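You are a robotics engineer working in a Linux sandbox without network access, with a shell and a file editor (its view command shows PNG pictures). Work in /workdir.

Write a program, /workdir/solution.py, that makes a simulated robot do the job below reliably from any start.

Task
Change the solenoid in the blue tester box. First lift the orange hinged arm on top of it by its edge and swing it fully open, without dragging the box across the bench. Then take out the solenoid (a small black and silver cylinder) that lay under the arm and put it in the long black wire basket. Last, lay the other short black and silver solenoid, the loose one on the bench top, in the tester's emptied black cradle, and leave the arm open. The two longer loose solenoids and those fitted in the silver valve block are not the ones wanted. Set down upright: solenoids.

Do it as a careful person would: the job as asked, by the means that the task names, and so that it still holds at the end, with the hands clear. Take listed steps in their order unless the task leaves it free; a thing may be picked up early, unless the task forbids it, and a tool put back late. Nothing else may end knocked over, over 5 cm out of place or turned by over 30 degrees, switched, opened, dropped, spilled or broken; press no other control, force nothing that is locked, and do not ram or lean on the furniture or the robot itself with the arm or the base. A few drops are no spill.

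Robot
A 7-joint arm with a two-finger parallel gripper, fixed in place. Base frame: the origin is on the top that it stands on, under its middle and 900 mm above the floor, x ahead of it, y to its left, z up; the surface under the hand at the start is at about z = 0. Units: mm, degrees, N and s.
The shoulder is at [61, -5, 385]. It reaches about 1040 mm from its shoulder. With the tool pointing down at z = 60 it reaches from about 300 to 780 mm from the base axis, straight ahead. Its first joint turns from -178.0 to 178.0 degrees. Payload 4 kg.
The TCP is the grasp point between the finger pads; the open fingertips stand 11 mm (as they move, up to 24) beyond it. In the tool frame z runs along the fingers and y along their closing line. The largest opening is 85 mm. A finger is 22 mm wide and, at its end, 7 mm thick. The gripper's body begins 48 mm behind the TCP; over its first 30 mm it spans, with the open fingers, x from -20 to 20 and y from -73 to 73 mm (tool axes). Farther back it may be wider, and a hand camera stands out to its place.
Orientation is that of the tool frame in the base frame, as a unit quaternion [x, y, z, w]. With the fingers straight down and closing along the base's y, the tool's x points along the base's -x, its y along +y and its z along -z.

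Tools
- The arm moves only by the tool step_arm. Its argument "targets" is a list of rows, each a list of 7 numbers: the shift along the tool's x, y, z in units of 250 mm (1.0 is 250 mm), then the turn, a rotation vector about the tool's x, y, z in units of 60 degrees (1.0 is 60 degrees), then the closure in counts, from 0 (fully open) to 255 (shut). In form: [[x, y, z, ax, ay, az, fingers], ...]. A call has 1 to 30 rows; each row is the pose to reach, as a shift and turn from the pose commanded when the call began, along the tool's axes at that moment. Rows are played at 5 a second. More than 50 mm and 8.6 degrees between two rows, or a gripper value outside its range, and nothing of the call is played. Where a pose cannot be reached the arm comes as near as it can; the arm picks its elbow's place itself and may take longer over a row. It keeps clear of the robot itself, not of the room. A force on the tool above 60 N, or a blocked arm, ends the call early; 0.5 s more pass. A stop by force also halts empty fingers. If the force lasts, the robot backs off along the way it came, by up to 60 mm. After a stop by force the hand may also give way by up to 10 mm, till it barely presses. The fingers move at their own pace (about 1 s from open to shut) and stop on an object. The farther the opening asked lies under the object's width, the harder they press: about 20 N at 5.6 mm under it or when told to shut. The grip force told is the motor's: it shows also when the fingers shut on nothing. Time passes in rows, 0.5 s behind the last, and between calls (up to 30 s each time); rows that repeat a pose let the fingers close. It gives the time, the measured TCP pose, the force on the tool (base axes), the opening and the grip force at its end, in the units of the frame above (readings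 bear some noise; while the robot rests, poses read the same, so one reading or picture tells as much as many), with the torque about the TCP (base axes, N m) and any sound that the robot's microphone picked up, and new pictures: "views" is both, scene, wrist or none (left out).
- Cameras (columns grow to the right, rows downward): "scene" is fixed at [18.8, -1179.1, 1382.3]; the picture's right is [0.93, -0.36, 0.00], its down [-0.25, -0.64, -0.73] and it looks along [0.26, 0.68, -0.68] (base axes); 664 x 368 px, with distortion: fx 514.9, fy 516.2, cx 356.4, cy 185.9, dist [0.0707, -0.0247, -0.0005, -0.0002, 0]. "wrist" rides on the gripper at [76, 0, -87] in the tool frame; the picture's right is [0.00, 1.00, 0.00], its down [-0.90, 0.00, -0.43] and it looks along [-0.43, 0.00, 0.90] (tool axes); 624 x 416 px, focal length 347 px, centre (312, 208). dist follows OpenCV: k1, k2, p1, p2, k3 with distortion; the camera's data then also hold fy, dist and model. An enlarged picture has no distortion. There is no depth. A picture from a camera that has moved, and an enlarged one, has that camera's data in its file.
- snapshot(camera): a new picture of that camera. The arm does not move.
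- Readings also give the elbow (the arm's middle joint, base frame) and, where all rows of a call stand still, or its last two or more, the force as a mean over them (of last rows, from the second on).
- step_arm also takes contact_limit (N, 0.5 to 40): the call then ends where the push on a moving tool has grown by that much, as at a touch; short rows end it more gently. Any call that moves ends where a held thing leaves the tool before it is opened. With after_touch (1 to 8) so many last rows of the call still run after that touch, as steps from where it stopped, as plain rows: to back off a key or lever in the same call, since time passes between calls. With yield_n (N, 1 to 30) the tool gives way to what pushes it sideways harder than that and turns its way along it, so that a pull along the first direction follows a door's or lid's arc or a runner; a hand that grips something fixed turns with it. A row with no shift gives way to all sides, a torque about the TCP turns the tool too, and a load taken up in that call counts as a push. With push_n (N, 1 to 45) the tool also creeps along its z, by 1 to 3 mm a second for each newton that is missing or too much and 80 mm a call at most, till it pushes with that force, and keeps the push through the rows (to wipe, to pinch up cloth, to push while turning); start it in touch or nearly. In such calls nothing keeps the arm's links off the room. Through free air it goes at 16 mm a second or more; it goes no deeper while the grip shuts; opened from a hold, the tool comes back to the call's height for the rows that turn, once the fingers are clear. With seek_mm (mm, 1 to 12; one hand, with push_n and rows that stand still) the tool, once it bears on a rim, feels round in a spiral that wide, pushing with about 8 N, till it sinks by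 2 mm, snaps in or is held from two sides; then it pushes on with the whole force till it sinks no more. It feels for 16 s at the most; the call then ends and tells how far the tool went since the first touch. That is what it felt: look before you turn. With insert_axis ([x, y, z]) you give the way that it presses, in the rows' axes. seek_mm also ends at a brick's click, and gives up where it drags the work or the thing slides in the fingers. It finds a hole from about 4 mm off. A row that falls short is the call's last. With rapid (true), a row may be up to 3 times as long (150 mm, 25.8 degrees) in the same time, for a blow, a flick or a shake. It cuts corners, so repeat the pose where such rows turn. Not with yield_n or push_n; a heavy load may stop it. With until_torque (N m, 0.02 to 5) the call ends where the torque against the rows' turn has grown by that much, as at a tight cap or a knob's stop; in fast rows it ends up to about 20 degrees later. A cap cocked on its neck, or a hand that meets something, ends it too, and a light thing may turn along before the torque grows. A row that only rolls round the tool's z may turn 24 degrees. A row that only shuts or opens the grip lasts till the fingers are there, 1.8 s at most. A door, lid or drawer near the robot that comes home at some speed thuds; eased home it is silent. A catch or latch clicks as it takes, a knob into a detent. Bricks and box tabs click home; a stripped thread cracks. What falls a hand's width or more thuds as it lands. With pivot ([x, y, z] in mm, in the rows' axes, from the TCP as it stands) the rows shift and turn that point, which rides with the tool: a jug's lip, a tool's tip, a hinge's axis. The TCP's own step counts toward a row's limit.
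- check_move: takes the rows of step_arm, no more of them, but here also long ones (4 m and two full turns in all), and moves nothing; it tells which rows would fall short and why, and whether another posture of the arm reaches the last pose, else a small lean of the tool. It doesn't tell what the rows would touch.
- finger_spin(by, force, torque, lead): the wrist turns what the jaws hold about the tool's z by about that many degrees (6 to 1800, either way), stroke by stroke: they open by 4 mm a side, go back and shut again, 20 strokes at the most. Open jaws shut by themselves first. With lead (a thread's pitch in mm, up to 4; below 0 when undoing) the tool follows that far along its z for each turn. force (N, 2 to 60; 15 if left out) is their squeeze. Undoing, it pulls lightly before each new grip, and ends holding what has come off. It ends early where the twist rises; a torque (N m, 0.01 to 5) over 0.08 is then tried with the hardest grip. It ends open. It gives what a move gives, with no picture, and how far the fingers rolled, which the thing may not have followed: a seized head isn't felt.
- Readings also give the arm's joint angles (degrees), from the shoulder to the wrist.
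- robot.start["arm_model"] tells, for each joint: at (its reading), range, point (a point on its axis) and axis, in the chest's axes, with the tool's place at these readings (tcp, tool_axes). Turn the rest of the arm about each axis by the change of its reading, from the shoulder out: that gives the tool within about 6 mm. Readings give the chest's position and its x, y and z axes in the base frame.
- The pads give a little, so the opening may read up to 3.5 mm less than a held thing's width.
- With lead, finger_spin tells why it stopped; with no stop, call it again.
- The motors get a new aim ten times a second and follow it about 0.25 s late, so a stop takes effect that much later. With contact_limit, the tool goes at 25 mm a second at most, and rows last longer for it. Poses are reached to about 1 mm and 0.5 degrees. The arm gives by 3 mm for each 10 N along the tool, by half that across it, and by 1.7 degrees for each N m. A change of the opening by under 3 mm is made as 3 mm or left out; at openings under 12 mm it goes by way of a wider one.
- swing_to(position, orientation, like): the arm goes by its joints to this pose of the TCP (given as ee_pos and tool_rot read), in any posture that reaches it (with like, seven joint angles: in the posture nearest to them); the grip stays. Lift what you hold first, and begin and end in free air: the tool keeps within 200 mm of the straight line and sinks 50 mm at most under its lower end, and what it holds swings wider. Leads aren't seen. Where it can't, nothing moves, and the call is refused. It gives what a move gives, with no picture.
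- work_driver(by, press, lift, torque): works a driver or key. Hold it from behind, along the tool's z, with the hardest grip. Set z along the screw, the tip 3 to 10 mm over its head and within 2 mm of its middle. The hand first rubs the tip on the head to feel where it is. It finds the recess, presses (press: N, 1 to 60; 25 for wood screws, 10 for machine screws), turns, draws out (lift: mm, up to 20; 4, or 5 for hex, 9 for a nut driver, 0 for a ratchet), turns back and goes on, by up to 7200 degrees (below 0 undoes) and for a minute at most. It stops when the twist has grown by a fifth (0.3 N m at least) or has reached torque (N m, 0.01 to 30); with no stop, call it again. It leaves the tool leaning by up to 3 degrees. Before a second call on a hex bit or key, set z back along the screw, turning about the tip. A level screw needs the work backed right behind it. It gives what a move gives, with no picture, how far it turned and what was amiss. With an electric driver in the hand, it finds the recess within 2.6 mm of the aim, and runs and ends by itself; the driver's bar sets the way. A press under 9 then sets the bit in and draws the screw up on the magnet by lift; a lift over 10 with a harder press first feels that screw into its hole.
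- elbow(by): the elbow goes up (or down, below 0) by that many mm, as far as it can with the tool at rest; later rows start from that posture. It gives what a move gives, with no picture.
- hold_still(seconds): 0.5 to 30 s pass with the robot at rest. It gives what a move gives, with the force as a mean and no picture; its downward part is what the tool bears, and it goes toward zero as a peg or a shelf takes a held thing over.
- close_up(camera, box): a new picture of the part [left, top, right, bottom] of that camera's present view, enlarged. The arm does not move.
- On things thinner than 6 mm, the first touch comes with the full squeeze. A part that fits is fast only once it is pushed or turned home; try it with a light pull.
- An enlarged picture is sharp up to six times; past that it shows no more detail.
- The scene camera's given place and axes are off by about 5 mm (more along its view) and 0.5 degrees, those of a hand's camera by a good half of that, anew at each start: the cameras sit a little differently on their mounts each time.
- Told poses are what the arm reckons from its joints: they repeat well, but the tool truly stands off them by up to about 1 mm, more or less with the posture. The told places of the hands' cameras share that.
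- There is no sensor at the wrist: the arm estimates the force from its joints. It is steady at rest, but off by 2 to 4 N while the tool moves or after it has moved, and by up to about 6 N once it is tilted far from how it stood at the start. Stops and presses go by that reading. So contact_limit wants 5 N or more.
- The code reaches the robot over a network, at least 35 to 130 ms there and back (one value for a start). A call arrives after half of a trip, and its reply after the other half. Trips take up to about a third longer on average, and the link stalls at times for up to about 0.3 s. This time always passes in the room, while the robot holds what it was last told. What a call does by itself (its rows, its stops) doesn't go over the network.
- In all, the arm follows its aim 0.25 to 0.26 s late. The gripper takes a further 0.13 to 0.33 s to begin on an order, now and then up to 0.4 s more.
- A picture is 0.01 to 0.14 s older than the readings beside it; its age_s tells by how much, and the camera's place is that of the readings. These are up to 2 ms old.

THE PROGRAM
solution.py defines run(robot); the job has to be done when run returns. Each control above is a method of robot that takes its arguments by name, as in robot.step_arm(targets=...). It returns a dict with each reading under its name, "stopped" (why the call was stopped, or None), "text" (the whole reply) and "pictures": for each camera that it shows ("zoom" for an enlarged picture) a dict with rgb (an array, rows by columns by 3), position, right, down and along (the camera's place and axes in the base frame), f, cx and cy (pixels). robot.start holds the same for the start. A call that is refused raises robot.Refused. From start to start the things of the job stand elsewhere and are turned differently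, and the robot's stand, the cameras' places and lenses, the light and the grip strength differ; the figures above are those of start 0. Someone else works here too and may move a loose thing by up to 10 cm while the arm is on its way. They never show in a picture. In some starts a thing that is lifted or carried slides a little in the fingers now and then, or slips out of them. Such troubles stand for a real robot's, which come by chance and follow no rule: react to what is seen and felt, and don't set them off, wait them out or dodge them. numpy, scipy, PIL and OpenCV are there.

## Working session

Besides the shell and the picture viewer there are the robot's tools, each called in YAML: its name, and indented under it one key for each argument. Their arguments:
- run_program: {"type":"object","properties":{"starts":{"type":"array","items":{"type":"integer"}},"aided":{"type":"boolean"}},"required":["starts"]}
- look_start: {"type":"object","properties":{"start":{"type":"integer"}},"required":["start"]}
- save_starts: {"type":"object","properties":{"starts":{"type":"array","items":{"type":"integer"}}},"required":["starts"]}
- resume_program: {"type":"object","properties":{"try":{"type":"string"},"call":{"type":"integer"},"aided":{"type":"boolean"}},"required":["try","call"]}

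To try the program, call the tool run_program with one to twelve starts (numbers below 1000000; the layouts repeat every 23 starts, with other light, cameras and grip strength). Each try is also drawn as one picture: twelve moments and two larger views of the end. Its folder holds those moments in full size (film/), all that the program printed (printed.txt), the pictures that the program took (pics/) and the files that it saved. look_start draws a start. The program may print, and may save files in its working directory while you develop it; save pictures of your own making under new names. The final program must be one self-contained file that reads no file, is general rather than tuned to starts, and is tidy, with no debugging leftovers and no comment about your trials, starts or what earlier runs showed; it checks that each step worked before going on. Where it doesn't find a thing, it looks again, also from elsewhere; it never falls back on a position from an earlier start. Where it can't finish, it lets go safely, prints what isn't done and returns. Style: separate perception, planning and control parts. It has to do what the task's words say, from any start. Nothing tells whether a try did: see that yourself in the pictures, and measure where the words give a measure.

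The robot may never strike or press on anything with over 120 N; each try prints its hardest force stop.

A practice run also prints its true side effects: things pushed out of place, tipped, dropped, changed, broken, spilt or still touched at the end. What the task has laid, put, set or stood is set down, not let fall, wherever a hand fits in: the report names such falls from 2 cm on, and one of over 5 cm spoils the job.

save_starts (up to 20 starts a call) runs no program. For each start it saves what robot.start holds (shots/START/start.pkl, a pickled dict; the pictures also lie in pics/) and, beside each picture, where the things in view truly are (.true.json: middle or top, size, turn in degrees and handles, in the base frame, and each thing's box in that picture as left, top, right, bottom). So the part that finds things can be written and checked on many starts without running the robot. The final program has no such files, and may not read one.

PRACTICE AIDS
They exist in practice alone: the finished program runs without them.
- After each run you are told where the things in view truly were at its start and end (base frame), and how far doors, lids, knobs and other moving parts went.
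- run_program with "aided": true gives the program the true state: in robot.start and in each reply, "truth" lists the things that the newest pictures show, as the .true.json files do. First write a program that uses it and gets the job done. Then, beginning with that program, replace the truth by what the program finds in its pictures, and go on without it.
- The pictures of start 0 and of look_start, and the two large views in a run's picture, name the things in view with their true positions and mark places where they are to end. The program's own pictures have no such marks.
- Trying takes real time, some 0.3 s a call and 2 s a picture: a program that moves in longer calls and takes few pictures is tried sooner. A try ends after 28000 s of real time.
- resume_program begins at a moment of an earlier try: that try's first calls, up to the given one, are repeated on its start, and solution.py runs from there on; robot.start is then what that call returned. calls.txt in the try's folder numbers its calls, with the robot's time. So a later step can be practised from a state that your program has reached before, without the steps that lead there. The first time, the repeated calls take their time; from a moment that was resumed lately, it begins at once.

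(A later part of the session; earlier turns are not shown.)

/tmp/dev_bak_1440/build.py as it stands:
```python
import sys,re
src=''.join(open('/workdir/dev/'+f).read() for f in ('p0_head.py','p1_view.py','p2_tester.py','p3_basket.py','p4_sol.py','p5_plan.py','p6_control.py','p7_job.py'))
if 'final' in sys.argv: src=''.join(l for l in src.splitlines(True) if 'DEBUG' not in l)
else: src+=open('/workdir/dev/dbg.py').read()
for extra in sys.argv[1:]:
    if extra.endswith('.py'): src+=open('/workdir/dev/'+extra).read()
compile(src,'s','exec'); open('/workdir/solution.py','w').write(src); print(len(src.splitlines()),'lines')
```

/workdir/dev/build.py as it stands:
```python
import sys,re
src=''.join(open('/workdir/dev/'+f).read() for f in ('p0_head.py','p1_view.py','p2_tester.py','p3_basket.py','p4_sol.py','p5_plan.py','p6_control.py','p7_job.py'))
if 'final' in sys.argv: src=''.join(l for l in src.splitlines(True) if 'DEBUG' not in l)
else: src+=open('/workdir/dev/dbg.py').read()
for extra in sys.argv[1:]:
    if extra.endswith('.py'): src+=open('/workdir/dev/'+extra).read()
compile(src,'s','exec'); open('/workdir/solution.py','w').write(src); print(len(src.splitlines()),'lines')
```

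```bash
cd /workdir/dev; cat p4_sol.py
```

```text
# ---- the solenoids --------------------------------------------------------------------

@functools.lru_cache(maxsize=None)
def round_edges(kind):
    """Edge points of the round parts as seen from +z: rows of [point, direction, weight]."""
    def flanks(start, end, radius, count):
        return [(x, side * radius, 0, 1, 0, 0, 1.5) for x in np.linspace(start, end, 2 * count + 1)[1::2] for side in (-1, 1)]

    def arc(x, radius, count, far_side=False):
        angles = np.radians(np.linspace(-62, 62, count) + 180 * far_side)
        return [(x, radius * np.sin(a), radius * np.cos(a), 0, np.cos(a), -np.sin(a), 1.0) for a in angles]

    rows = flanks(kind.back + 1, kind.FRONT - 2, kind.RADIUS, 10)
    for x, radius in ((kind.back + 0.3, kind.RADIUS - 0.2), (kind.FRONT, kind.DISC_RADIUS)):
        rows += arc(x, radius, 9) + arc(x, radius, 7, far_side=True)
    land = kind.FRONT + 0.7
    for start, end, radius in kind.necks:
        rows += flanks(land, start, kind.NOZZLE_RADIUS, 2) + flanks(start, end, radius, 2)
        rows += arc(start, kind.NOZZLE_RADIUS - 0.2, 4) + arc(end, kind.NOZZLE_RADIUS - 0.2, 4)
        land = end
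    rows += flanks(land, kind.tip, kind.NOZZLE_RADIUS, 2)
    rows += arc(kind.tip, kind.NOZZLE_RADIUS - 0.2, 4) + arc(kind.tip, kind.NOZZLE_RADIUS - 0.2, 4, far_side=True)
    return np.array(rows, np.float32)


@functools.lru_cache(maxsize=None)
def connector_edges():
    """Edge points of the block, bars and tabs: rows of [point, direction, weight, one face's normal, the other's]."""
    rows = []
    for box, weight in zip((Solenoid.BLOCK, *Solenoid.GOLD_BARS, *Solenoid.COPPER_TABS), (0.55, 0.9, 0.9, 0.9, 0.9)):
        half = (box[1] - box[0]) / 2
        for (along, first, second), one, other in itertools.product(((X, Y, UP), (Y, UP, X), (UP, X, Y)), (-1, 1), (-1, 1)):
            count = max(round(half @ along / 1.9), 1)
            for share in np.linspace(-1, 1, 2 * count + 1)[1::2]:
                point = box.mean(0) + half * (along * share + first * one + second * other)
                rows.append((*point, *along, weight * (half @ along) / count, *first * one, *second * other))
    return np.array(rows, np.float32)


def hidden_by_solenoid(kind, points, to_eye, connector):
    """Which of its own points (in its own frame) the solenoid hides from the eye."""
    (x, y, z), (dx, dy, dz) = np.moveaxis(points, -1, 0), np.moveaxis(np.where(np.abs(to_eye) < 1e-4, 1e-4, to_eye), -1, 0)

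    def slab(start, rate, low, high):
        one, other = (low - start) / rate, (high - start) / rate
        return np.minimum(one, other), np.maximum(one, other)

    def tube(radius):
        rate = dy * dy + dz * dz
        nearest = -(y * dy + z * dz) / rate
        half = np.sqrt(np.maximum(nearest * nearest - (y * y + z * z - radius * radius) / rate, 0))
        return nearest - half, nearest + half

    def crossed(*spans):
        return functools.reduce(np.minimum, [end for _, end in spans]) - functools.reduce(
            np.maximum, [start for start, _ in spans], 0) > 1.0

    hidden = (crossed(tube(kind.RADIUS - 0.4), slab(x, dx, kind.back + 0.4, kind.FRONT - 0.3))
              | crossed(tube(kind.NOZZLE_RADIUS - 1), slab(x, dx, kind.tip - 3, kind.tip - 0.2)))
    if connector:
        low, high = (kind.BLOCK + [[0.2], [-0.2]]).tolist()
        hidden |= crossed(*map(slab, (x, y, z), (dx, dy, dz), low, high))
    return hidden


class SolenoidMatcher:
    """Scores poses of a solenoid in one view: by the direction of the picture's edges wherever the solenoid
    should show one, and by its black can, bright nozzle and coppery contacts."""

    DIRECTIONS = 12

    def __init__(self, view, near):
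        self.view, self.scale = view, view.pixels_per_mm(near)
        sigma = max(0.3 * self.scale, 0.7)
        colour = blur(np.log(view.rgb.astype(np.float32) + 20), sigma)

        def slopes(image):
            gx, gy = (cv2.Sobel(image, cv2.CV_32F, *order) * sigma / 8 for order in ((1, 0), (0, 1)))
            xx, yy, xy = (gx * gx).mean(2), (gy * gy).mean(2), (gx * gy).mean(2)
            return np.sqrt(xx + yy), np.arctan2(-2 * xy, yy - xx)

        slope, twice_angle = slopes(colour)
        crisp = np.maximum(slope - slopes(blur(colour, 2 * sigma))[0], 0)
        strength = view.free_mask() * 1.5 * crisp ** 2 / (crisp ** 2 + 0.5 * cv2.dilate(crisp, np.ones((5, 5))) ** 2 + 0.012 ** 2)
        self.edges = [strength * np.maximum(np.cos(twice_angle - np.float32(2 * np.pi * k / self.DIRECTIONS)), 0) ** 3
                      for k in range(self.DIRECTIONS)]
        self.light, self.warmth = blur(view.brightness(), 0.8 * self.scale), colour[..., 0] - colour[..., 2]
        self.paint, self.maps = ramp(np.abs(blur(self.warmth, self.scale) - 0.05), 0.3, 0.6), {}

    def blurred_maps(self, softness):
        """How much an edge of each direction stands out from the clutter round it (stacked), and the copper's tint."""
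        around = lambda image, mm: cv2.blur(image, (int(mm * self.scale) | 1,) * 2)
        spread = [np.minimum(blur(edges, softness * self.scale) * (0.6 + 2 * softness), 1) for edges in self.edges]
        copper = ramp(self.warmth - around(self.warmth, 30).clip(0), 0.1, 0.35)
        return np.vstack([each - around(each, 12) for each in spread]), blur(copper, softness * self.scale)

    def pixels(self, points, origins, axes):
        return self.view.project(origins[:, None] + points @ axes.transpose(0, 2, 1))

    def shades(self, kind, origins, axes):
        """How black the can is times how bright the nozzle is (0 to 1), less any colour that they show."""
        can = self.pixels(lattice(np.linspace(kind.back + 5, -9, 3), (-7, 7), (-5, 5)), origins, axes)
        nozzle = self.pixels(lattice(np.linspace(13, kind.tip - 2, 3), [0], [0]), origins, axes)
        share = lambda pixels, low, high: np.nan_to_num(ramp(sample(self.light, pixels, np.nan), low, high), nan=0.4).mean(1)
        return (share(can, 5.3, 4.5) * share(nozzle, 3.9, 5.0)
                - 0.7 * (sample(self.paint, can).mean(1) + sample(self.paint, nozzle).mean(1)))

    def score(self, kind, origins, axes, softness, connector=True):
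        """Without the connector, the score is the same at any roll, and copper counts anywhere round the can's front."""
        eye = ((self.view.camera.p - origins)[:, None] @ axes).astype(np.float32)
        towards = eye[:, 0] / np.linalg.norm(eye, axis=2)
        up = towards * np.float32([0, 1, 1]) / np.linalg.norm(towards[:, 1:], axis=1, keepdims=True)
        facing = np.stack([np.broadcast_to(X, up.shape), np.cross(up, X), up], 1).astype(np.float32)
        edges = round_edges(kind)
        parts = [(edges[:, :3] @ facing, edges[:, 3:6] @ facing, np.tile(edges[:, 6], (len(eye), 1)))]
        if connector:
            edges = connector_edges()
            faces = (towards @ edges[:, 7:10].T > 0.03).astype(int) + (towards @ edges[:, 10:].T > 0.03)
            parts.append((*(np.tile(edges[:, k:k + 3], (len(eye), 1, 1)) for k in (0, 3)),
                          edges[:, 6] * np.float32([0, 1, 0.4])[faces]))
        points, along, weights = (np.concatenate(each, 1) for each in zip(*parts))
        to_eye = (eye - points) / np.linalg.norm(eye, axis=2, keepdims=True)
        weights = weights * ~hidden_by_solenoid(kind, points, to_eye, connector) * np.sqrt(1.2 - (along * towards[:, None]).sum(2) ** 2)

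        if softness not in self.maps:
            self.maps[softness] = self.blurred_maps(softness)
        edge_maps, copper = self.maps[softness]
        pixels = self.pixels(points, origins, axes)
        u, v = np.moveaxis(self.pixels(points + along, origins, axes) - pixels, -1, 0)
        pixels = np.clip(pixels, 0, self.view.size - 1)
        pixels[..., 1] += np.round(np.arctan2(v, u) / np.pi * self.DIRECTIONS) % self.DIRECTIONS * self.view.size[1]
        agreement = sample(edge_maps, pixels)
        score = (weights * (agreement - 0.05)).sum(1) + 15 * self.shades(kind, origins, axes)
        if connector:
            contacts = np.tile(np.vstack([kind.GOLD_BARS, kind.COPPER_TABS]).mean(1) + UP, (len(eye), 1, 1))
            in_sight = ~hidden_by_solenoid(kind, contacts, (eye - contacts) / np.linalg.norm(eye, axis=2, keepdims=True), True)
            return score + 3 * (in_sight * (sample(copper, self.pixels(contacts, origins, axes)) - 0.15)).sum(1)
        anywhere_round = (heading(np.arange(-100, 101, 20))[:, ::-1] * 17 - 2 * X) @ facing
        return score + 8 * sample(copper, self.pixels(anywhere_round, origins, axes)).max(1)


@dataclass(frozen=True)
class Sighting:
    """A fit of a solenoid to one or more views."""
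    kind: Solenoid
    pose: Pose
    score: float
    matchers: tuple
    SURE, LIKELY = 33.0, 26.0

    @property
    def upright(self):
        return tilt_of(self.pose) < 14

    @property
    def plainly_upright(self):
        return self.score > self.SURE + 5 and tilt_of(self.pose) < 9

    def refined(self, softness, spread=(1, 1, 1, 2, 3, 4), floor=None):
        """The best fit near this one. With a floor, the solenoid should rest on or just above that."""
        def score(rows):
            origins, axes = solenoid_poses(rows, self.pose)
            total = np.mean([each.score(self.kind, origins, axes, softness) for each in self.matchers], 0)
            gap = 0 if floor is None else origins[:, 2] - self.kind.depth_below_origin(axes) - floor
            return total - np.maximum(-gap, 0.4 * gap)

        row, value = evolve(score, np.zeros(6), np.multiply(spread, softness), 9)
        origins, axes = solenoid_poses(row[None], self.pose)
        return replace(self, pose=Pose(origins[0], axes[0]), score=value)

    def body_fitted(self, softness, spread):
        """The best fit of the round parts alone: place, heading and pitch."""
        frame = Pose.flat(*self.pose.p[:2], self.pose.yaw, self.pose.p[2])

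        def score(rows):
            total = np.mean([each.score(self.kind, *solenoid_poses(rows, frame), softness, False) for each in self.matchers], 0)
            return total - 0.04 * np.abs(rows[:, 4]) - 0.1 * np.abs(rows[:, 2])

        row, value = evolve(score, [0, 0, 0, 0, pitch_of(self.pose), 0], (*spread, 0), 8, 72)
        origins, axes = solenoid_poses(row[None], frame)
        return replace(self, pose=Pose(origins[0], axes[0]), score=value)

    def roll_fitted(self, floor=None):
        """The best fit at any roll about this one's axis. With a floor, it is moved onto that along the line of sight."""
        rows = lattice((-0.7, 0.7), (-0.6, 0.6), [0], [0], (-7, 0, 7), range(-180, 180, 4))
        scores = sum(each.score(self.kind, *solenoid_poses(rows, self.pose), 0.6) for each in self.matchers)
        fits = []
        for origin, axes in zip(*solenoid_poses(np.array(distinct_peaks(rows, scores, (9, 9, 1, 1, 20, 14), 4)), self.pose)):
            if floor is not None:
                ray = origin - self.matchers[0].view.camera.p
                origin = origin + ray * (floor + self.kind.depth_below_origin(axes) - origin[2]) / ray[2]
            fits.append(replace(self, pose=Pose(origin, axes)).refined(0.6, (1.2, 1.2, 1.5, 3, 6, 5), floor))
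        return best_of([fit.refined(0.4, floor=floor) for fit in best_of(fits, 2)], 1)[0]

    def triangulated(self, matchers):
        """Fitted afresh with these further views, which fix its height and show more of its roll."""
        joint = replace(self, matchers=(*self.matchers, *matchers))
        ray = unit(self.matchers[0].view.camera.p - self.pose.p)
        starts = [replace(joint, pose=self.pose.moved(ray * nearer)) for nearer in (-10, 0, 10, 20, 30)]
        body = best_of([start.body_fitted(0.9, (2, 2, 4, 5, 10)) for start in starts], 1)[0]
        return body.body_fitted(0.6, (0.8, 0.8, 1.5, 2, 4)).roll_fitted()

    def settled_on(self, floor):
        """Moved onto the floor along the last line of sight, where it lies that close to it."""
        gap = self.pose.p[2] - self.kind.depth_below_origin(self.pose.R) - floor
        ray = self.pose.p - self.matchers[-1].view.camera.p
        return replace(self, pose=self.pose.moved(-ray * gap / ray[2])) if -4 < gap < 2.5 else self

    def slid_from(self, expected):
        """The pose of a held solenoid. One view tells its distance poorly, so it is taken to have slid mostly downwards."""
        ray = unit(self.pose.p - self.matchers[-1].view.camera.p)
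        nearer = (self.pose.p - expected.p)[:2] @ ray[:2] / (ray[:2] @ ray[:2] + 0.1)
        return Pose(self.pose.p - nearer * ray, self.pose.R if angle_between(self.pose.R, expected.R) > 9 else expected.R)

    def is_the_other_kind(self):
        other = replace(self, kind=OLD if self.kind is NEW else NEW)
        DEBUG('kinds', other.refined(0.7).refined(0.4).score, self.refined(0.4).score)
        return other.refined(0.7).refined(0.4).score > self.refined(0.4).score + 1


def solenoid_poses(rows, frame):
    """Origins and axes for rows of [x, y, z, yaw, pitch, roll] given in a frame."""
    return frame.to_world(rows[:, :3]), frame.R @ Rotation.from_euler("ZYX", rows[:, 3:], degrees=True).as_matrix()


def best_of(sightings, count):
    """The best few sightings that differ from each other."""
    kept = []
    for new in sorted(sightings, key=lambda sighting: -sighting.score):
        if all(np.linalg.norm(new.pose.p - old.pose.p) > 4 or angle_between(new.pose.R, old.pose.R) > 10 for old in kept):
            kept.append(new)
    return kept[:count]


def spot_solenoids(matcher, kind, places):
    """Rough, level poses of the likeliest solenoids with their origins at any of these places."""
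    rows = np.column_stack([np.repeat(places, 30, 0), np.tile(np.arange(0, 360, 12), len(places))])
    ahead = heading(rows[:, 3])
    can, nozzle = (sample(matcher.light, matcher.view.project(rows[:, :3] + x * ahead), np.nan) for x in (-17, 17))
    rows = np.pad(rows[(can < 5.4) & (nozzle > 3.9) & (nozzle > can - 0.3)], ((0, 0), (0, 2)))
    if not len(rows):
        return []

    def in_parts(score, rows):
        return np.concatenate([score(kind, *solenoid_poses(part, WORLD)) for part in np.array_split(rows, len(rows) // 500 + 1)])

    rows = rows[np.argsort(-in_parts(matcher.shades, rows))[:12000]]
    scores = in_parts(functools.partial(matcher.score, softness=1.6, connector=False), rows)
    return [Pose.flat(*row[[0, 1, 3, 2]]) for row in distinct_peaks(rows, scores, (7, 7, 1, 20, 1, 1), 14)]


def spot_standing(matcher, kind, places):
    """The likeliest sighting, at no particular roll, of a solenoid that stands on its back at one of these places."""
    def best(places, softness):
        rows = np.pad(places, ((0, 0), (0, 3))) + [0, 0, 0, 0, -90, 0]
        scores = matcher.score(kind, *solenoid_poses(rows, WORLD), softness, False)
        return Sighting(kind, Pose(places[np.argmax(scores)], turn(Y, -90)), scores.max(), (matcher,))

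    return best(disc(best(places - UP * (kind.RADIUS + kind.back), 1.6).pose.p, 4, 0.8), 0.6)


def search_solenoid(view, kind, places):
    """The best sighting of a solenoid that rests at one of these places, which are at the height of a lying one's axis."""
    matcher = SolenoidMatcher(view, places.mean(0))
    floor_under = lambda seen: places[np.argmin(np.linalg.norm(places - seen.pose.p, axis=1)), 2] - kind.RADIUS
    rough = [Sighting(kind, pose, 0.0, (matcher,)) for pose in spot_solenoids(matcher, kind, places)]
    bodies = best_of([seen.body_fitted(0.9, (2.5, 2.5, 0, 7, 14)) for seen in rough], 5)
    bodies = [body.body_fitted(0.6, (0.8, 0.8, 2, 2.5, 6)) for body in bodies] + [spot_standing(matcher, kind, places)]
    upright = best_of([seen.refined(0.9, (2.5, 2.5, 0, 7, 0, 5)) for seen in rough[:8]], 1)
    return best_of([body.roll_fitted(floor_under(body)) for body in best_of(bodies, 2)]
                   + [seen.refined(0.6, floor=floor_under(seen)).refined(0.4, floor=floor_under(seen)) for seen in upright], 1)[0]


def shows_black(view, places):
    """Whether a black patch, large enough for part of a can, lies at any of these places."""
    size = int(5 * view.pixels_per_mm(places.mean(0))) | 1
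    light = cv2.dilate(np.nan_to_num(view.brightness(), nan=6.0), np.ones((size, size)))
    return sample(light, view.project(places), 6.0).min() < 4.5


def small_things(view, in_area):
    """Places in an area of the bench where a lone, partly black thing of about a can's size lies, likeliest first."""
    span = np.arange(-960, 961, 3.0)
    places = lattice(span, span, [Solenoid.RADIUS])
    light = sample(view.brightness(), view.project(places), np.nan).reshape(len(span), -1)
    light = np.nan_to_num(light, nan=float(np.nanmedian(view.brightness())))
    darkest = cv2.blur(cv2.erode(light, np.ones((4, 4))), (5, 5))
    around = cv2.blur(cv2.erode(light, np.ones((2, 2))), (3, 3))
    shifted = lambda angle, mm: np.roll(around, np.round(mm / 3 * heading(angle)[:2]).astype(int), (0, 1))
    near = np.array([shifted(angle, 27) for angle in range(0, 360, 30)])
    far = np.array([shifted(angle, 39) for angle in range(0, 360, 15)])
    lone = np.minimum(np.minimum(near[:6], near[6:]).max(0), np.sort(far, 0)[2]) - np.maximum(darkest, 3.3)
    lone = (np.minimum(lone, 0.9) - 0.5 * np.abs(far - np.median(far, 0)).mean(0)).ravel()
    likely = (lone > 0.15) & in_area(places)
    return distinct_peaks(places[likely], lone[likely], (45, 45, 1), 8)


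def small_changes(view, earlier, in_area, near):
    """Places in an area where something small has come or gone between two views of the fixed camera, nearest first."""
    change = blur(np.abs(blur(view.brightness() - earlier.brightness(), 0.7)), 1.0)
    _, _, sizes, middles = cv2.connectedComponentsWithStats((change > 0.2).astype(np.uint8))
    places = []
    for (_, _, width, height, area), middle in zip(sizes[1:], middles[1:]):
        place = view.on_level(middle, Solenoid.RADIUS)
        scale = view.pixels_per_mm(place)
        if max(width, height) < 110 * scale and area > 150 * scale ** 2 and in_area(place):
            places.append(place)
    return sorted(places, key=lambda place: np.linalg.norm(place - near))[:4]
```

```bash
cd /workdir/dev; cat p7_job.py
```

```text
# ======================================================================================
# The job
# ======================================================================================

class Finder:
    """Takes the cameras to where things can be seen, and keeps the workplace up to date."""

    def __init__(self, arm, place):
        self.arm, self.place = arm, place

    def wide_views(self):
        """The fixed camera's view, then both cameras' from a row of high poses."""
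        yield self.arm.look("scene")
        for pose in self.place.survey_poses():
            self.arm.travel(pose)
            yield self.arm.look("wrist")
            yield self.arm.look("scene")

    # ---- the tester ----

    def measure_tester(self):
        plate_middle = Tester.arm_points([0, Tester.ARM_LENGTH / 2, Tester.ARM_HALF_THICKNESS], 0)
        for view in self.wide_views():
            rough = find_tester(view)
            if rough is None:
                continue
            self.arm.swing(self.place.overview(rough.to_world(plate_middle)))
            rough = find_tester(self.arm.look("wrist")) or rough
            point, pictures = rough.to_world(plate_middle), []
            for pose in self.place.calibration_poses(point):
                self.arm.move([pose])
                pictures.append(self.arm.close_up("wrist", point, 70).picture)
            tester, error, misfit = calibrate_on_tester(pictures, rough)
            DEBUG('tester', tester.p[:2], tester.yaw, error, misfit)
            if misfit < 0.6:
                self.place.tester, self.arm.camera_error = tester, error
                return
        raise Failure("the tester was not found")

    def views_of_tester(self):
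        for pose in (self.place.view_of(self.place.tester.p, self.arm.mount), self.place.overview(self.place.tester.p)):
            self.arm.travel(pose)
            yield self.arm.look("wrist")

    def opening_angle(self):
        """Of the orange arm, seen from above. The tester is followed if it has been shifted."""
        for view in self.views_of_tester():
            tester = refit_tester(view, self.place.tester, half_hidden=True) or self.place.tester
            angle, overlap = arm_angle(view, tester)
            DEBUG('arm', angle, overlap)
            if overlap > 0.55:
                self.place.tester = tester
                return angle
        raise Failure("the tester's orange arm is no longer to be seen")

    def angle_from_beside(self):
        """Of the orange arm, with the hand close to its edge."""
        angle, overlap = arm_angle(self.arm.look("wrist"), self.place.tester)
        DEBUG('arm beside', angle, overlap)
        if overlap < 0.6:
            raise Setback("the orange arm is no longer where it was")
        return angle

    def follow_cradle(self):
        """Take up any shift of the open tester, seen from where the hand is or, if that hides it, from above."""
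        for view in itertools.chain([self.arm.look("wrist")], self.views_of_tester()):
            tester = refit_tester(view, self.place.tester)
            if tester is not None:
                self.place.tester = tester
                return
        raise Failure("the tester's cradle is no longer to be seen")

    # ---- the basket ----

    def measure_basket(self):
        known, near = [self.place.basket] if self.place.basket else [], self.place.tester.p
        for guess in itertools.chain(known, (guess for view in self.wide_views() for guess in guess_baskets(view, near))):
            for _ in range(2):
                pose = self.place.view_of_basket(self.place.near_end_first(guess), self.arm.mount)
                if pose is None:
                    break
                self.arm.travel(pose)
                view = self.arm.look("wrist")
                basket = next(filter(None, (fit_basket(view, each) for each in [guess] + guess_baskets(view, guess.p))), None)
                if basket is None:
                    break
                if np.linalg.norm(basket.p - guess.p) < 50:
                    self.place.basket = self.place.near_end_first(basket)
                    return
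                guess = basket
        raise Failure("the wire basket was not found")

    def basket_is_in_place(self):
        """From just above the basket: is it where it was measured? Takes up what error there is."""
        seen = refit_basket(self.arm.look("wrist"), self.place.basket, self.arm.tool.p)
        self.place.basket = seen or self.place.basket
        return seen is not None

    # ---- the solenoids ----

    def matcher_at(self, point, radius):
        return SolenoidMatcher(self.arm.close_up("wrist", point, radius), point)

    def search(self, camera, kind, point, radius):
        """A likely sighting within `radius` of a point, from where the camera stands; None if there is none."""
        view = self.arm.close_up(camera, self.place.resting(point), radius + 38)
        seen = search_solenoid(view, kind, self.place.resting(disc(point, radius, 3)))
        DEBUG('fit', camera, kind.name[:3], radius, seen.pose.p, seen.pose.yaw, pitch_of(seen.pose), roll_of(seen.pose), seen.score)
        if seen.score < Sighting.LIKELY:
            return None
        if self.place.in_basket(seen.pose.p):
            return seen if kind is OLD else None
        return seen if stands_on_end(seen.pose) or not seen.is_the_other_kind() else None

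    def best_places(self, camera, kind, points, radius):
        """Where close-ups round these points show something like this solenoid, best first."""
        found = []
        for seen in filter(None, (self.search(camera, kind, point, radius) for point in points)):
            found.append(seen)
            if seen.score > Sighting.SURE + 3:
                break
        return [seen.pose.p for seen in best_of(found, 2)]

    def likely_places(self, kind, hint):
        """Places worth a close look: first at and round the hint, if there is one, then all over the work area."""
        if hint is not None:
            yield hint
            for pose, middle, radius in self.place.search_views(hint, self.arm.mount):
                self.arm.travel(pose)
                changes = small_changes(self.arm.look("scene"), self.arm.first_views["scene"], self.place.in_work_area, hint)
                yield from self.best_places("scene", kind, changes, 24)
                view = self.arm.look("wrist")
                tiles = [tile for tile in disc(middle, radius, 70) if shows_black(view, self.place.resting(disc(tile, 60, 3)))]
                yield from self.best_places("wrist", kind, tiles, 50)
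        for view in self.wide_views():
            things = small_things(view, self.place.in_work_area)
            yield from self.best_places("wrist" if view.hand else "scene", kind, things, 24)

    def inspect(self, kind, point):
        """A sighting near a point, from above and, if it may be rolled and can be seen so, from both sides; or None."""
        above = self.place.view_of(point, self.arm.mount)
        if above is None or not self.place.arm.reaches(above):
            return None
        self.arm.travel(above)
        seen = self.search("wrist", kind, point, 35)
        if seen is None or seen.plainly_upright or stands_on_end(seen.pose) or self.place.in_basket(seen.pose.p):
            return seen
        matchers = []
        for pose in self.place.side_views(seen.pose):
            self.arm.travel(pose)
            matchers.append(self.matcher_at(seen.pose.to_world(kind.middle), 50))
        if matchers:
            seen = seen.triangulated(matchers)
            DEBUG('sides', len(matchers), seen.pose.p, seen.pose.yaw, pitch_of(seen.pose), roll_of(seen.pose), seen.score)
        return seen if seen.score > Sighting.LIKELY else None

    def is_beyond_doubt(self, seen):
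        """The basket's mesh lowers every score, so less is asked there."""
        if self.place.in_basket(seen.pose.p):
            return seen.upright or seen.score > Sighting.SURE
        return seen.score > Sighting.SURE + 3

    def locate(self, kind, hint):
        """The first sighting that is beyond doubt or, when all has been searched, the best of the others.
        A weak one counts only near the hint, since other parts on the bench look much the same."""
        doubtful = []
        for point in self.likely_places(kind, hint):
            if all(np.linalg.norm((point - seen.pose.p)[:2]) > 15 for seen in doubtful):
                seen = self.inspect(kind, point)
                if seen is not None and self.is_beyond_doubt(seen):
                    return seen
                doubtful += filter(None, [seen])
        credible = [seen for seen in doubtful if seen.score > Sighting.SURE - 2
                    or hint is not None and np.linalg.norm((seen.pose.p - hint)[:2]) < 250]
        if not credible:
            raise Failure(f"the {kind.name} was not found")
        return best_of(credible, 1)[0]

    def confirm(self, seen):
        """The sighting made more exact by a look from just above, if the solenoid is still there."""
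        matcher = self.matcher_at(seen.pose.to_world(seen.kind.middle), 45)
        now = replace(seen, matchers=(matcher,)).refined(0.9).refined(0.4)
        DEBUG('confirm', now.pose.p, now.pose.yaw, pitch_of(now.pose), roll_of(now.pose), now.score)
        if now.score < Sighting.LIKELY - 4 or not is_near(now.pose, seen.pose, 8, 25):
            raise Setback(f"the {seen.kind.name} is no longer where it was")
        now = replace(now, matchers=(*seen.matchers, matcher)).refined(0.6).refined(0.4)
        DEBUG('  joint', now.pose.p, now.pose.yaw, pitch_of(now.pose), roll_of(now.pose), now.score)
        return now.settled_on(self.place.resting(now.pose.to_world(seen.kind.middle))[2] - Solenoid.RADIUS)

    def in_hand(self, kind, grasp):
        """The solenoid's pose in the tool frame: the grasp's own unless the hand camera shows that it has slid."""
        expected = self.arm.tool * grasp.held
        seen = Sighting(kind, expected, 0.0, (self.matcher_at(expected.to_world(kind.middle), 40),))
        seen = seen.refined(0.9, (1, 2.5, 3, 3, 5, 8)).refined(0.4)
        DEBUG('in hand', expected.to_local(seen.pose.p), Rotation.from_matrix(expected.R.T @ seen.pose.R).as_rotvec(degrees=True), seen.score)
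        if grasp.grip != Grip.by_block(kind):  # the block, which tells the roll, is in sight
            rolled = seen.roll_fitted()
            DEBUG('   rolled', angle_between(rolled.pose.R, expected.R), rolled.score)
            seen = rolled if rolled.score > seen.score + 3 else seen
        slid = seen.slid_from(expected)
        DEBUG('   slid', expected.to_local(slid.p))
        if seen.score < Sighting.SURE or is_near(slid, expected, 2.5, 9):
            return grasp.held
        return self.arm.tool.inverse() * slid


class Job:
    ATTEMPTS, COLLISIONS = 16, 3

    def __init__(self, robot):
        self.arm = Arm(robot)
        self.place = Workplace(self.arm.kinematics)
        self.finder = Finder(self.arm, self.place)
        self.last_seen = {OLD: None, NEW: None}
        self.taken, self.grasp, self.missed, self.fallen = None, None, [], False
        self.basket_in_doubt, self.basket_surveys = True, 0
        self.shortcomings = []
        self.steps = [("open the orange arm", self.open_tester),
                      ("put the old solenoid in the basket", self.remove_old),
                      ("lay the new solenoid in the cradle", self.fit_new),
                      ("leave the orange arm open", self.open_tester)]

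    def run(self):
        try:
            while self.steps:
                self.persist(self.steps[0][1])
                self.steps.pop(0)
        except Failure as failure:
            print(f"Stopped, because {failure}.")
        finally:
            self.withdraw()
        left = self.shortcomings + [name for name, _ in self.steps]
        print(f"Not done: {'; '.join(left)}." if left else
              "Done: the old solenoid is in the basket, the new one in the cradle, and the orange arm is open.")

    def persist(self, step):
        """Repeat a step, which looks and then acts, until its look finds the work done."""
        trouble = "a step had no effect"
        for _ in range(self.ATTEMPTS):
            try:
                self.put_back()
                if step():
                    return
            except (Setback, *FIT_ERRORS) as setback:
                trouble = str(setback)
                if self.arm.collisions >= self.COLLISIONS:
                    break
                print(f"Trying again: {trouble}.")
                DEBUG('SETBACK', trouble)
        raise Failure(trouble)

    # ---- the steps: each returns True once it sees that its work is done ----

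    def open_tester(self):
        if self.place.tester is None:
            self.finder.measure_tester()
        angle = self.finder.opening_angle()
        if angle > Tester.ARM_OPEN - 8:
            return True
        angle = angle if angle > 10 else 0.0
        path = self.place.plan_opening(angle)
        if path is None:
            raise Failure("the orange arm is out of reach")
        self.arm.set_opening(Fork.OPENING)
        self.arm.travel(path[0].moved(UP * 40))
        try:
            closer = self.finder.angle_from_beside()
            if closer > Tester.ARM_OPEN - 6:
                return True
            if abs(closer - angle) > 10:
                raise Setback("the orange arm is no longer at the angle it had")
            self.arm.move(path[:1], 20)
            if self.arm.feel(path[1:2]) > 4:
                self.arm.move(path[:1], 10)
                raise Blocked("the fingers did not get round the orange arm's edge")
            self.arm.move(path[2:], 5.5)
        finally:
            self.arm.rise(self.arm.tool.p[2] + 70)
            self.arm.set_opening(Hand.WIDEST)
        return False

    def remove_old(self):
        if self.basket_in_doubt:
            self.finder.measure_basket()
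            self.basket_in_doubt, self.basket_surveys = False, self.basket_surveys + 1
        try:
            seen = self.look_for(OLD)
        except Failure:
            if self.last_seen[OLD] is None or not self.place.in_basket(self.last_seen[OLD]):
                raise
            self.shortcomings.append("check the old solenoid (it went into the basket, but is not to be seen there)")
            return True
        if seen.upright and self.place.in_cradle(OLD, seen.pose):
            grasp = self.place.plan_grasp_for_basket(OLD, seen.pose)
            if grasp is None:
                raise Failure("the basket is out of reach")
            self.pick(seen, grasp)
            self.set_in_basket(OLD)
            return False
        if self.place.in_basket(seen.pose.p):
            if seen.upright:
                if self.fallen:
                    print("The old solenoid fell into the basket; it lies upright there.")
                return True
            if len(self.missed) > 1 or self.place.plan_grasp_for_cradle(OLD, seen.pose, self.missed) is None:
                self.shortcomings.append("turn the old solenoid upright (it lies in the basket where the hand cannot take it)")
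                return True
        self.bring_to_cradle(seen)
        return False

    def fit_new(self):
        seen = self.look_for(NEW)
        if not (seen.upright and self.place.in_cradle(NEW, seen.pose)):
            self.bring_to_cradle(seen)
        elif self.fallen:  # it has dropped or toppled into its place: set it down properly
            self.take(seen)
            self.put_back()
        else:
            return True
        return False

    # ---- handling a solenoid ----

    def look_for(self, kind):
        self.arm.rise(TRAVEL_HEIGHT)
        self.arm.set_opening(Hand.WIDEST)
        hint = self.last_seen[kind]
        seen = self.finder.locate(kind, self.place.tester.p if hint is None and kind is OLD else hint)
        self.last_seen[kind] = seen.pose.p
        return seen

    @contextlib.contextmanager
    def carrying(self):
        """Note where the solenoid leaves the hand, and whether it is let go or slips."""
        self.fallen = False
        try:
            yield
        except Dropped:
            self.fallen = True
            raise
        finally:
            if self.arm.held_width is None:
                self.last_seen[self.taken] = (self.arm.tool * self.grasp.held).p

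    def pick(self, seen, grasp):
        """Take hold and lift, after a last look from just above unless the basket's mesh is in the way of that."""
        self.grasp = grasp
        self.arm.set_opening(grasp.grip.opening)
        try:
            self.approach(self.place.above(grasp.tool))
            if not self.place.in_basket(seen.pose.p):
                self.grasp = grasp.following(seen.pose, self.finder.confirm(seen).pose)
            self.arm.move([self.place.above(self.grasp.tool)], 20)
            if self.arm.feel([self.grasp.tool]) > 3:
                raise Blocked(f"the fingers met something beside the {seen.kind.name}")
            self.arm.grip(grasp.grip.width)
        except Setback:
            self.missed.append(self.grasp.tool)
            self.let_go()
            raise
        self.taken, self.missed = seen.kind, []
        with self.carrying():
            self.arm.move([self.place.above(self.grasp.tool)], 12)

    def approach(self, goal):
        """Apart from the tester and the basket, what stands on the bench is unknown, so there the hand feels its way down."""
        if not (self.place.over_tester(goal.p) or self.place.in_basket(goal.p)):
            self.arm.travel(self.arm.kinematics.raised(goal, TRAVEL_HEIGHT))
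            if self.arm.feel([goal], 2 * Arm.TOUCH) > 4:
                raise Blocked("the hand met something on its way down")
        self.arm.travel(goal)

    def let_go(self):
        self.arm.set_opening(self.grasp.grip.opening)
        self.arm.move([self.place.above(self.arm.tool)], 15)

    def take(self, seen):
        grasp = self.place.plan_grasp_for_cradle(seen.kind, seen.pose, self.missed)
        if grasp is None:
            raise Failure(f"the {seen.kind.name} lies where the hand cannot take it")
        self.pick(seen, grasp)

    def bring_to_cradle(self, seen):
        """Lay the solenoid in the cradle, as nearly upright as one hold allows."""
        kind = seen.kind
        self.take(seen)
        with self.carrying():
            self.arm.travel(self.laying_pose().moved(UP * 90))
            self.finder.follow_cradle()
            self.grasp = replace(self.grasp, held=self.finder.in_hand(kind, self.grasp))
            tool = self.laying_pose()
            self.arm.travel(self.place.above(tool))
            self.arm.move([tool.moved(UP * 22)], 20)
            short = self.arm.feel([tool.moved(-UP)])
            DEBUG('cradle short', short, roll_of(tool * self.grasp.held), self.arm.reading["force"])
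            if short > (8 if abs(roll_of(tool * self.grasp.held)) < 50 else 15):
                self.arm.move([self.place.above(tool)], 15)
                raise Blocked(f"the {kind.name} met something above the cradle")
            self.arm.set_opening(self.grasp.grip.opening)
        self.fallen = abs(pitch_of(tool * self.grasp.held)) > 20
        self.let_go()

    def laying_pose(self):
        tool = self.place.plan_laying(self.grasp.grip, self.grasp.held)[1]
        if tool is None:
            raise Setback("there is no way into the cradle with this hold")
        return tool

    def set_in_basket(self, kind):
        with self.carrying():
            for offset in (0, 2.5, -2.5):
                plan = self.go_over_basket(kind).moved(self.place.basket.R[:, 1] * offset)
                try:
                    self.arm.move(plan.path[:1], 15)
                    short = self.arm.feel(plan.path[1:])
                    DEBUG('basket short', short, plan.gap, self.arm.reading["force"])
                    if short < 3 or plan.gap + short < 15:
                        self.arm.set_opening(self.grasp.grip.opening)
                        return
                finally:
                    self.arm.move([self.arm.tool] + [pose for pose in plan.path[1::-1] if pose.p[2] > self.arm.tool.p[2]], 15)
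        raise Blocked("the hand found no way down into the basket")

    def go_over_basket(self, kind):
        """Bring the held solenoid just above the rim; returns the way down, fitted to what is seen there."""
        for _ in range(3):
            grasp, planned_for = self.grasp, self.place.basket
            self.arm.travel(grasp.set_down.path[0])
            if not self.finder.basket_is_in_place() and self.basket_surveys < 3:
                self.basket_in_doubt = True
                raise Setback("the basket is no longer where it was")
            held, shift = self.finder.in_hand(kind, grasp), self.place.basket.p - planned_for.p
            if held is grasp.held and np.linalg.norm(shift) < 4:
                self.grasp = replace(grasp, set_down=grasp.set_down.moved(shift))
                return self.grasp.set_down
            plan = self.place.plan_set_down(kind, grasp.grip, held)
            if plan is None or abs(roll_of(plan.path[-1] * held)) > 9 or plan.gap > grasp.set_down.gap + 6:
                raise Setback(f"the {kind.name} cannot be set down upright with this hold")
            self.grasp = replace(grasp, held=held, set_down=plan)
        raise Setback("the basket or the hold looks different each time")

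    # ---- leaving things safe ----

    def put_back(self):
        """Set a solenoid that is still held down where it was taken."""
        if self.arm.held_width is not None:
            with self.carrying():
                self.arm.travel(self.place.above(self.grasp.tool))
                self.arm.feel([self.grasp.tool])
                self.arm.set_opening(self.grasp.grip.opening)
            self.let_go()

    def withdraw(self):
        with contextlib.suppress(Setback):
            self.put_back()
        with contextlib.suppress(Setback):
            self.arm.rise(TRAVEL_HEIGHT + 50)


def run(robot):
    Job(robot).run()
```

```bash
cd /workdir/dev; export OMP_NUM_THREADS=1 OPENBLAS_NUM_THREADS=1; python build.py; cat lg.py; time python t61.py
```

```text
2158 lines
import pickle,sys,glob,warnings,time,json
warnings.simplefilter('ignore')
DEBUG=lambda *a: None
exec(''.join(open('/workdir/dev/'+f).read() for f in ('p0_head.py','p1_view.py','p2_tester.py','p3_basket.py','p4_sol.py','p5_plan.py')))
np.set_printoptions(suppress=True,linewidth=200,precision=1)
class Log:
    def __init__(s,run):
        s.name=run; s.L=pickle.load(open(f'/workdir/runs/{run}/log.pkl','rb')); s.err=np.zeros(6); s.calls={}; s.msgs={}; T={}; last=0
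        for l in s.L:
            if 'msg' in l:
                m=l['msg']; s.msgs.setdefault(last,[]).append(m)
                if m.startswith('tester ['):
                    p=m.replace('[',' ').replace(']',' ').split(); s.tester=Pose.flat(*map(float,p[1:4])); s.err=np.array(list(map(float,p[4:10])))
            else:
                T={**T,**{t['name']:t for t in l['o'].get('truth') or []}}; l['T']=T; s.calls[l['n']]=l; last=l['n']
    WB=True
    def balance(s,c):
        if not hasattr(s,'_b'): s._b={k:WhiteBalance(dict(rgb=cv2.imdecode(p['rgb'],1))) for k,p in s.calls[0]['pics'].items()}
        return s._b[c]
    def tool(s,n): o=s.calls[n]['o']; return Pose(np.array(o['ee_pos']),Rotation.from_quat(o['tool_rot']).as_matrix())
    def view(s,n):
        l=s.calls[n]; p=dict(list(l['pics'].values())[0]); p['rgb']=cv2.imdecode(p['rgb'],1)
        if s.WB: p=s.balance(l['kw'].get('camera'))(p)
        if l['kw'].get('camera')!='wrist': return View(p)
        k=max(k for k in s.calls if k<=n and 'ee_pos' in s.calls[k]['o'])
        return View(p,s.err,[s.tool(k).to_world(corners(b)) for b in Hand.fingers(s.calls[k]['o']['grip_width'])])
    def find(s,prefix): return [(n,m) for n,ms in s.msgs.items() for m in ms if m.startswith(prefix)]
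def draw(v,pose,kind,txt='',im=None):
    im=np.ascontiguousarray(v.rgb[:,:,::-1]) if im is None else im
    if pose is not None:
      A=np.linspace(0,2*np.pi,25)
      for x,r in ((kind.back,12),(kind.FRONT,12),(kind.tip,5.2)):
        cv2.polylines(im,[(v.project(pose.to_world(np.c_[A*0+x,r*np.cos(A),r*np.sin(A)]))*16).astype(np.int32)],False,(0,255,0),1,16,4)
      for s in (-1,1): cv2.polylines(im,[(v.project(pose.to_world([[-5,s*4.1-1.6,19.2],[2.7,s*4.1-1.6,19.2],[2.7,s*4.1+1.6,19.2],[-5,s*4.1+1.6,19.2]]))*16).astype(np.int32)],True,(255,0,0),1,16,4)
    cv2.putText(im,txt,(4,22),0,.7,(0,255,255),2); return im
def mont(ims,cols,sc):
    ims=[cv2.resize(i,None,fx=sc,fy=sc,interpolation=cv2.INTER_AREA) for i in ims]
    h=max(i.shape[0] for i in ims); w=max(i.shape[1] for i in ims)
    ims=[cv2.copyMakeBorder(i,0,h-i.shape[0],0,w-i.shape[1],0) for i in ims]
    while len(ims)%cols: ims.append(ims[0]*0)
    cv2.imwrite('/workdir/m.png',np.vstack([np.hstack(ims[i:i+cols]) for i in range(0,len(ims),cols)]))
if __name__=='__main__':
    ims=[]
    for a in sys.argv[3:]:
        run,ns=a.split(':'); L=Log(run)
        for n in ns.split(','): ims.append(draw(L.view(int(n)),None,None,f'{run[9:]} #{n}'))
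    mont(ims,int(sys.argv[1]),float(sys.argv[2]))
232
[[ -0.1   -0.23  75.67  -0.12  -0.28  78.  ]
 [ -0.02  -0.19  92.22  -0.01  -0.19  85.03]
 [  0.03  -0.14 106.     0.04  -0.14  98.25]
 [  0.05  -0.11 113.33   0.06  -0.11 105.67]
 [  0.07  -0.08 121.42   0.09  -0.09 114.42]
 [  0.11  -0.03 133.97   0.13  -0.03 131.27]
 [  0.23   0.02 147.33   0.26   0.06 160.33]]
[[ 142.      0.03   -0.08  123.     -0.12    0.06  109.  ]
 [1079.     -0.04    0.01  106.     -0.06    0.03   88.  ]
 [ 145.      0.04   -0.05   84.     -0.04    0.     92.  ]
 [1030.      0.02   -0.03  115.      0.      0.03   91.67]
 [1008.     -0.02   -0.03  101.     -0.02   -0.01  107.33]]
[[ 135.      0.05   -0.11  126.33    0.14   -0.18  126.  ]
 [1139.      0.09   -0.21  106.67    0.11   -0.21  122.  ]
 [1042.      0.07   -0.2   129.33    0.11   -0.22   96.67]
 [ 101.      0.03   -0.11  107.33    0.13   -0.2    99.  ]
 [1020.      0.05   -0.16  100.      0.1    -0.24  101.67]
 [1130.      0.21   -0.23  111.33    0.14   -0.21  108.33]
 [ 160.      0.06   -0.1    95.33    0.17   -0.21   87.33]
 [ 154.      0.05   -0.16  115.      0.26   -0.28  118.67]]
real	0m9.101s
user	0m6.663s
sys	0m2.118s
```

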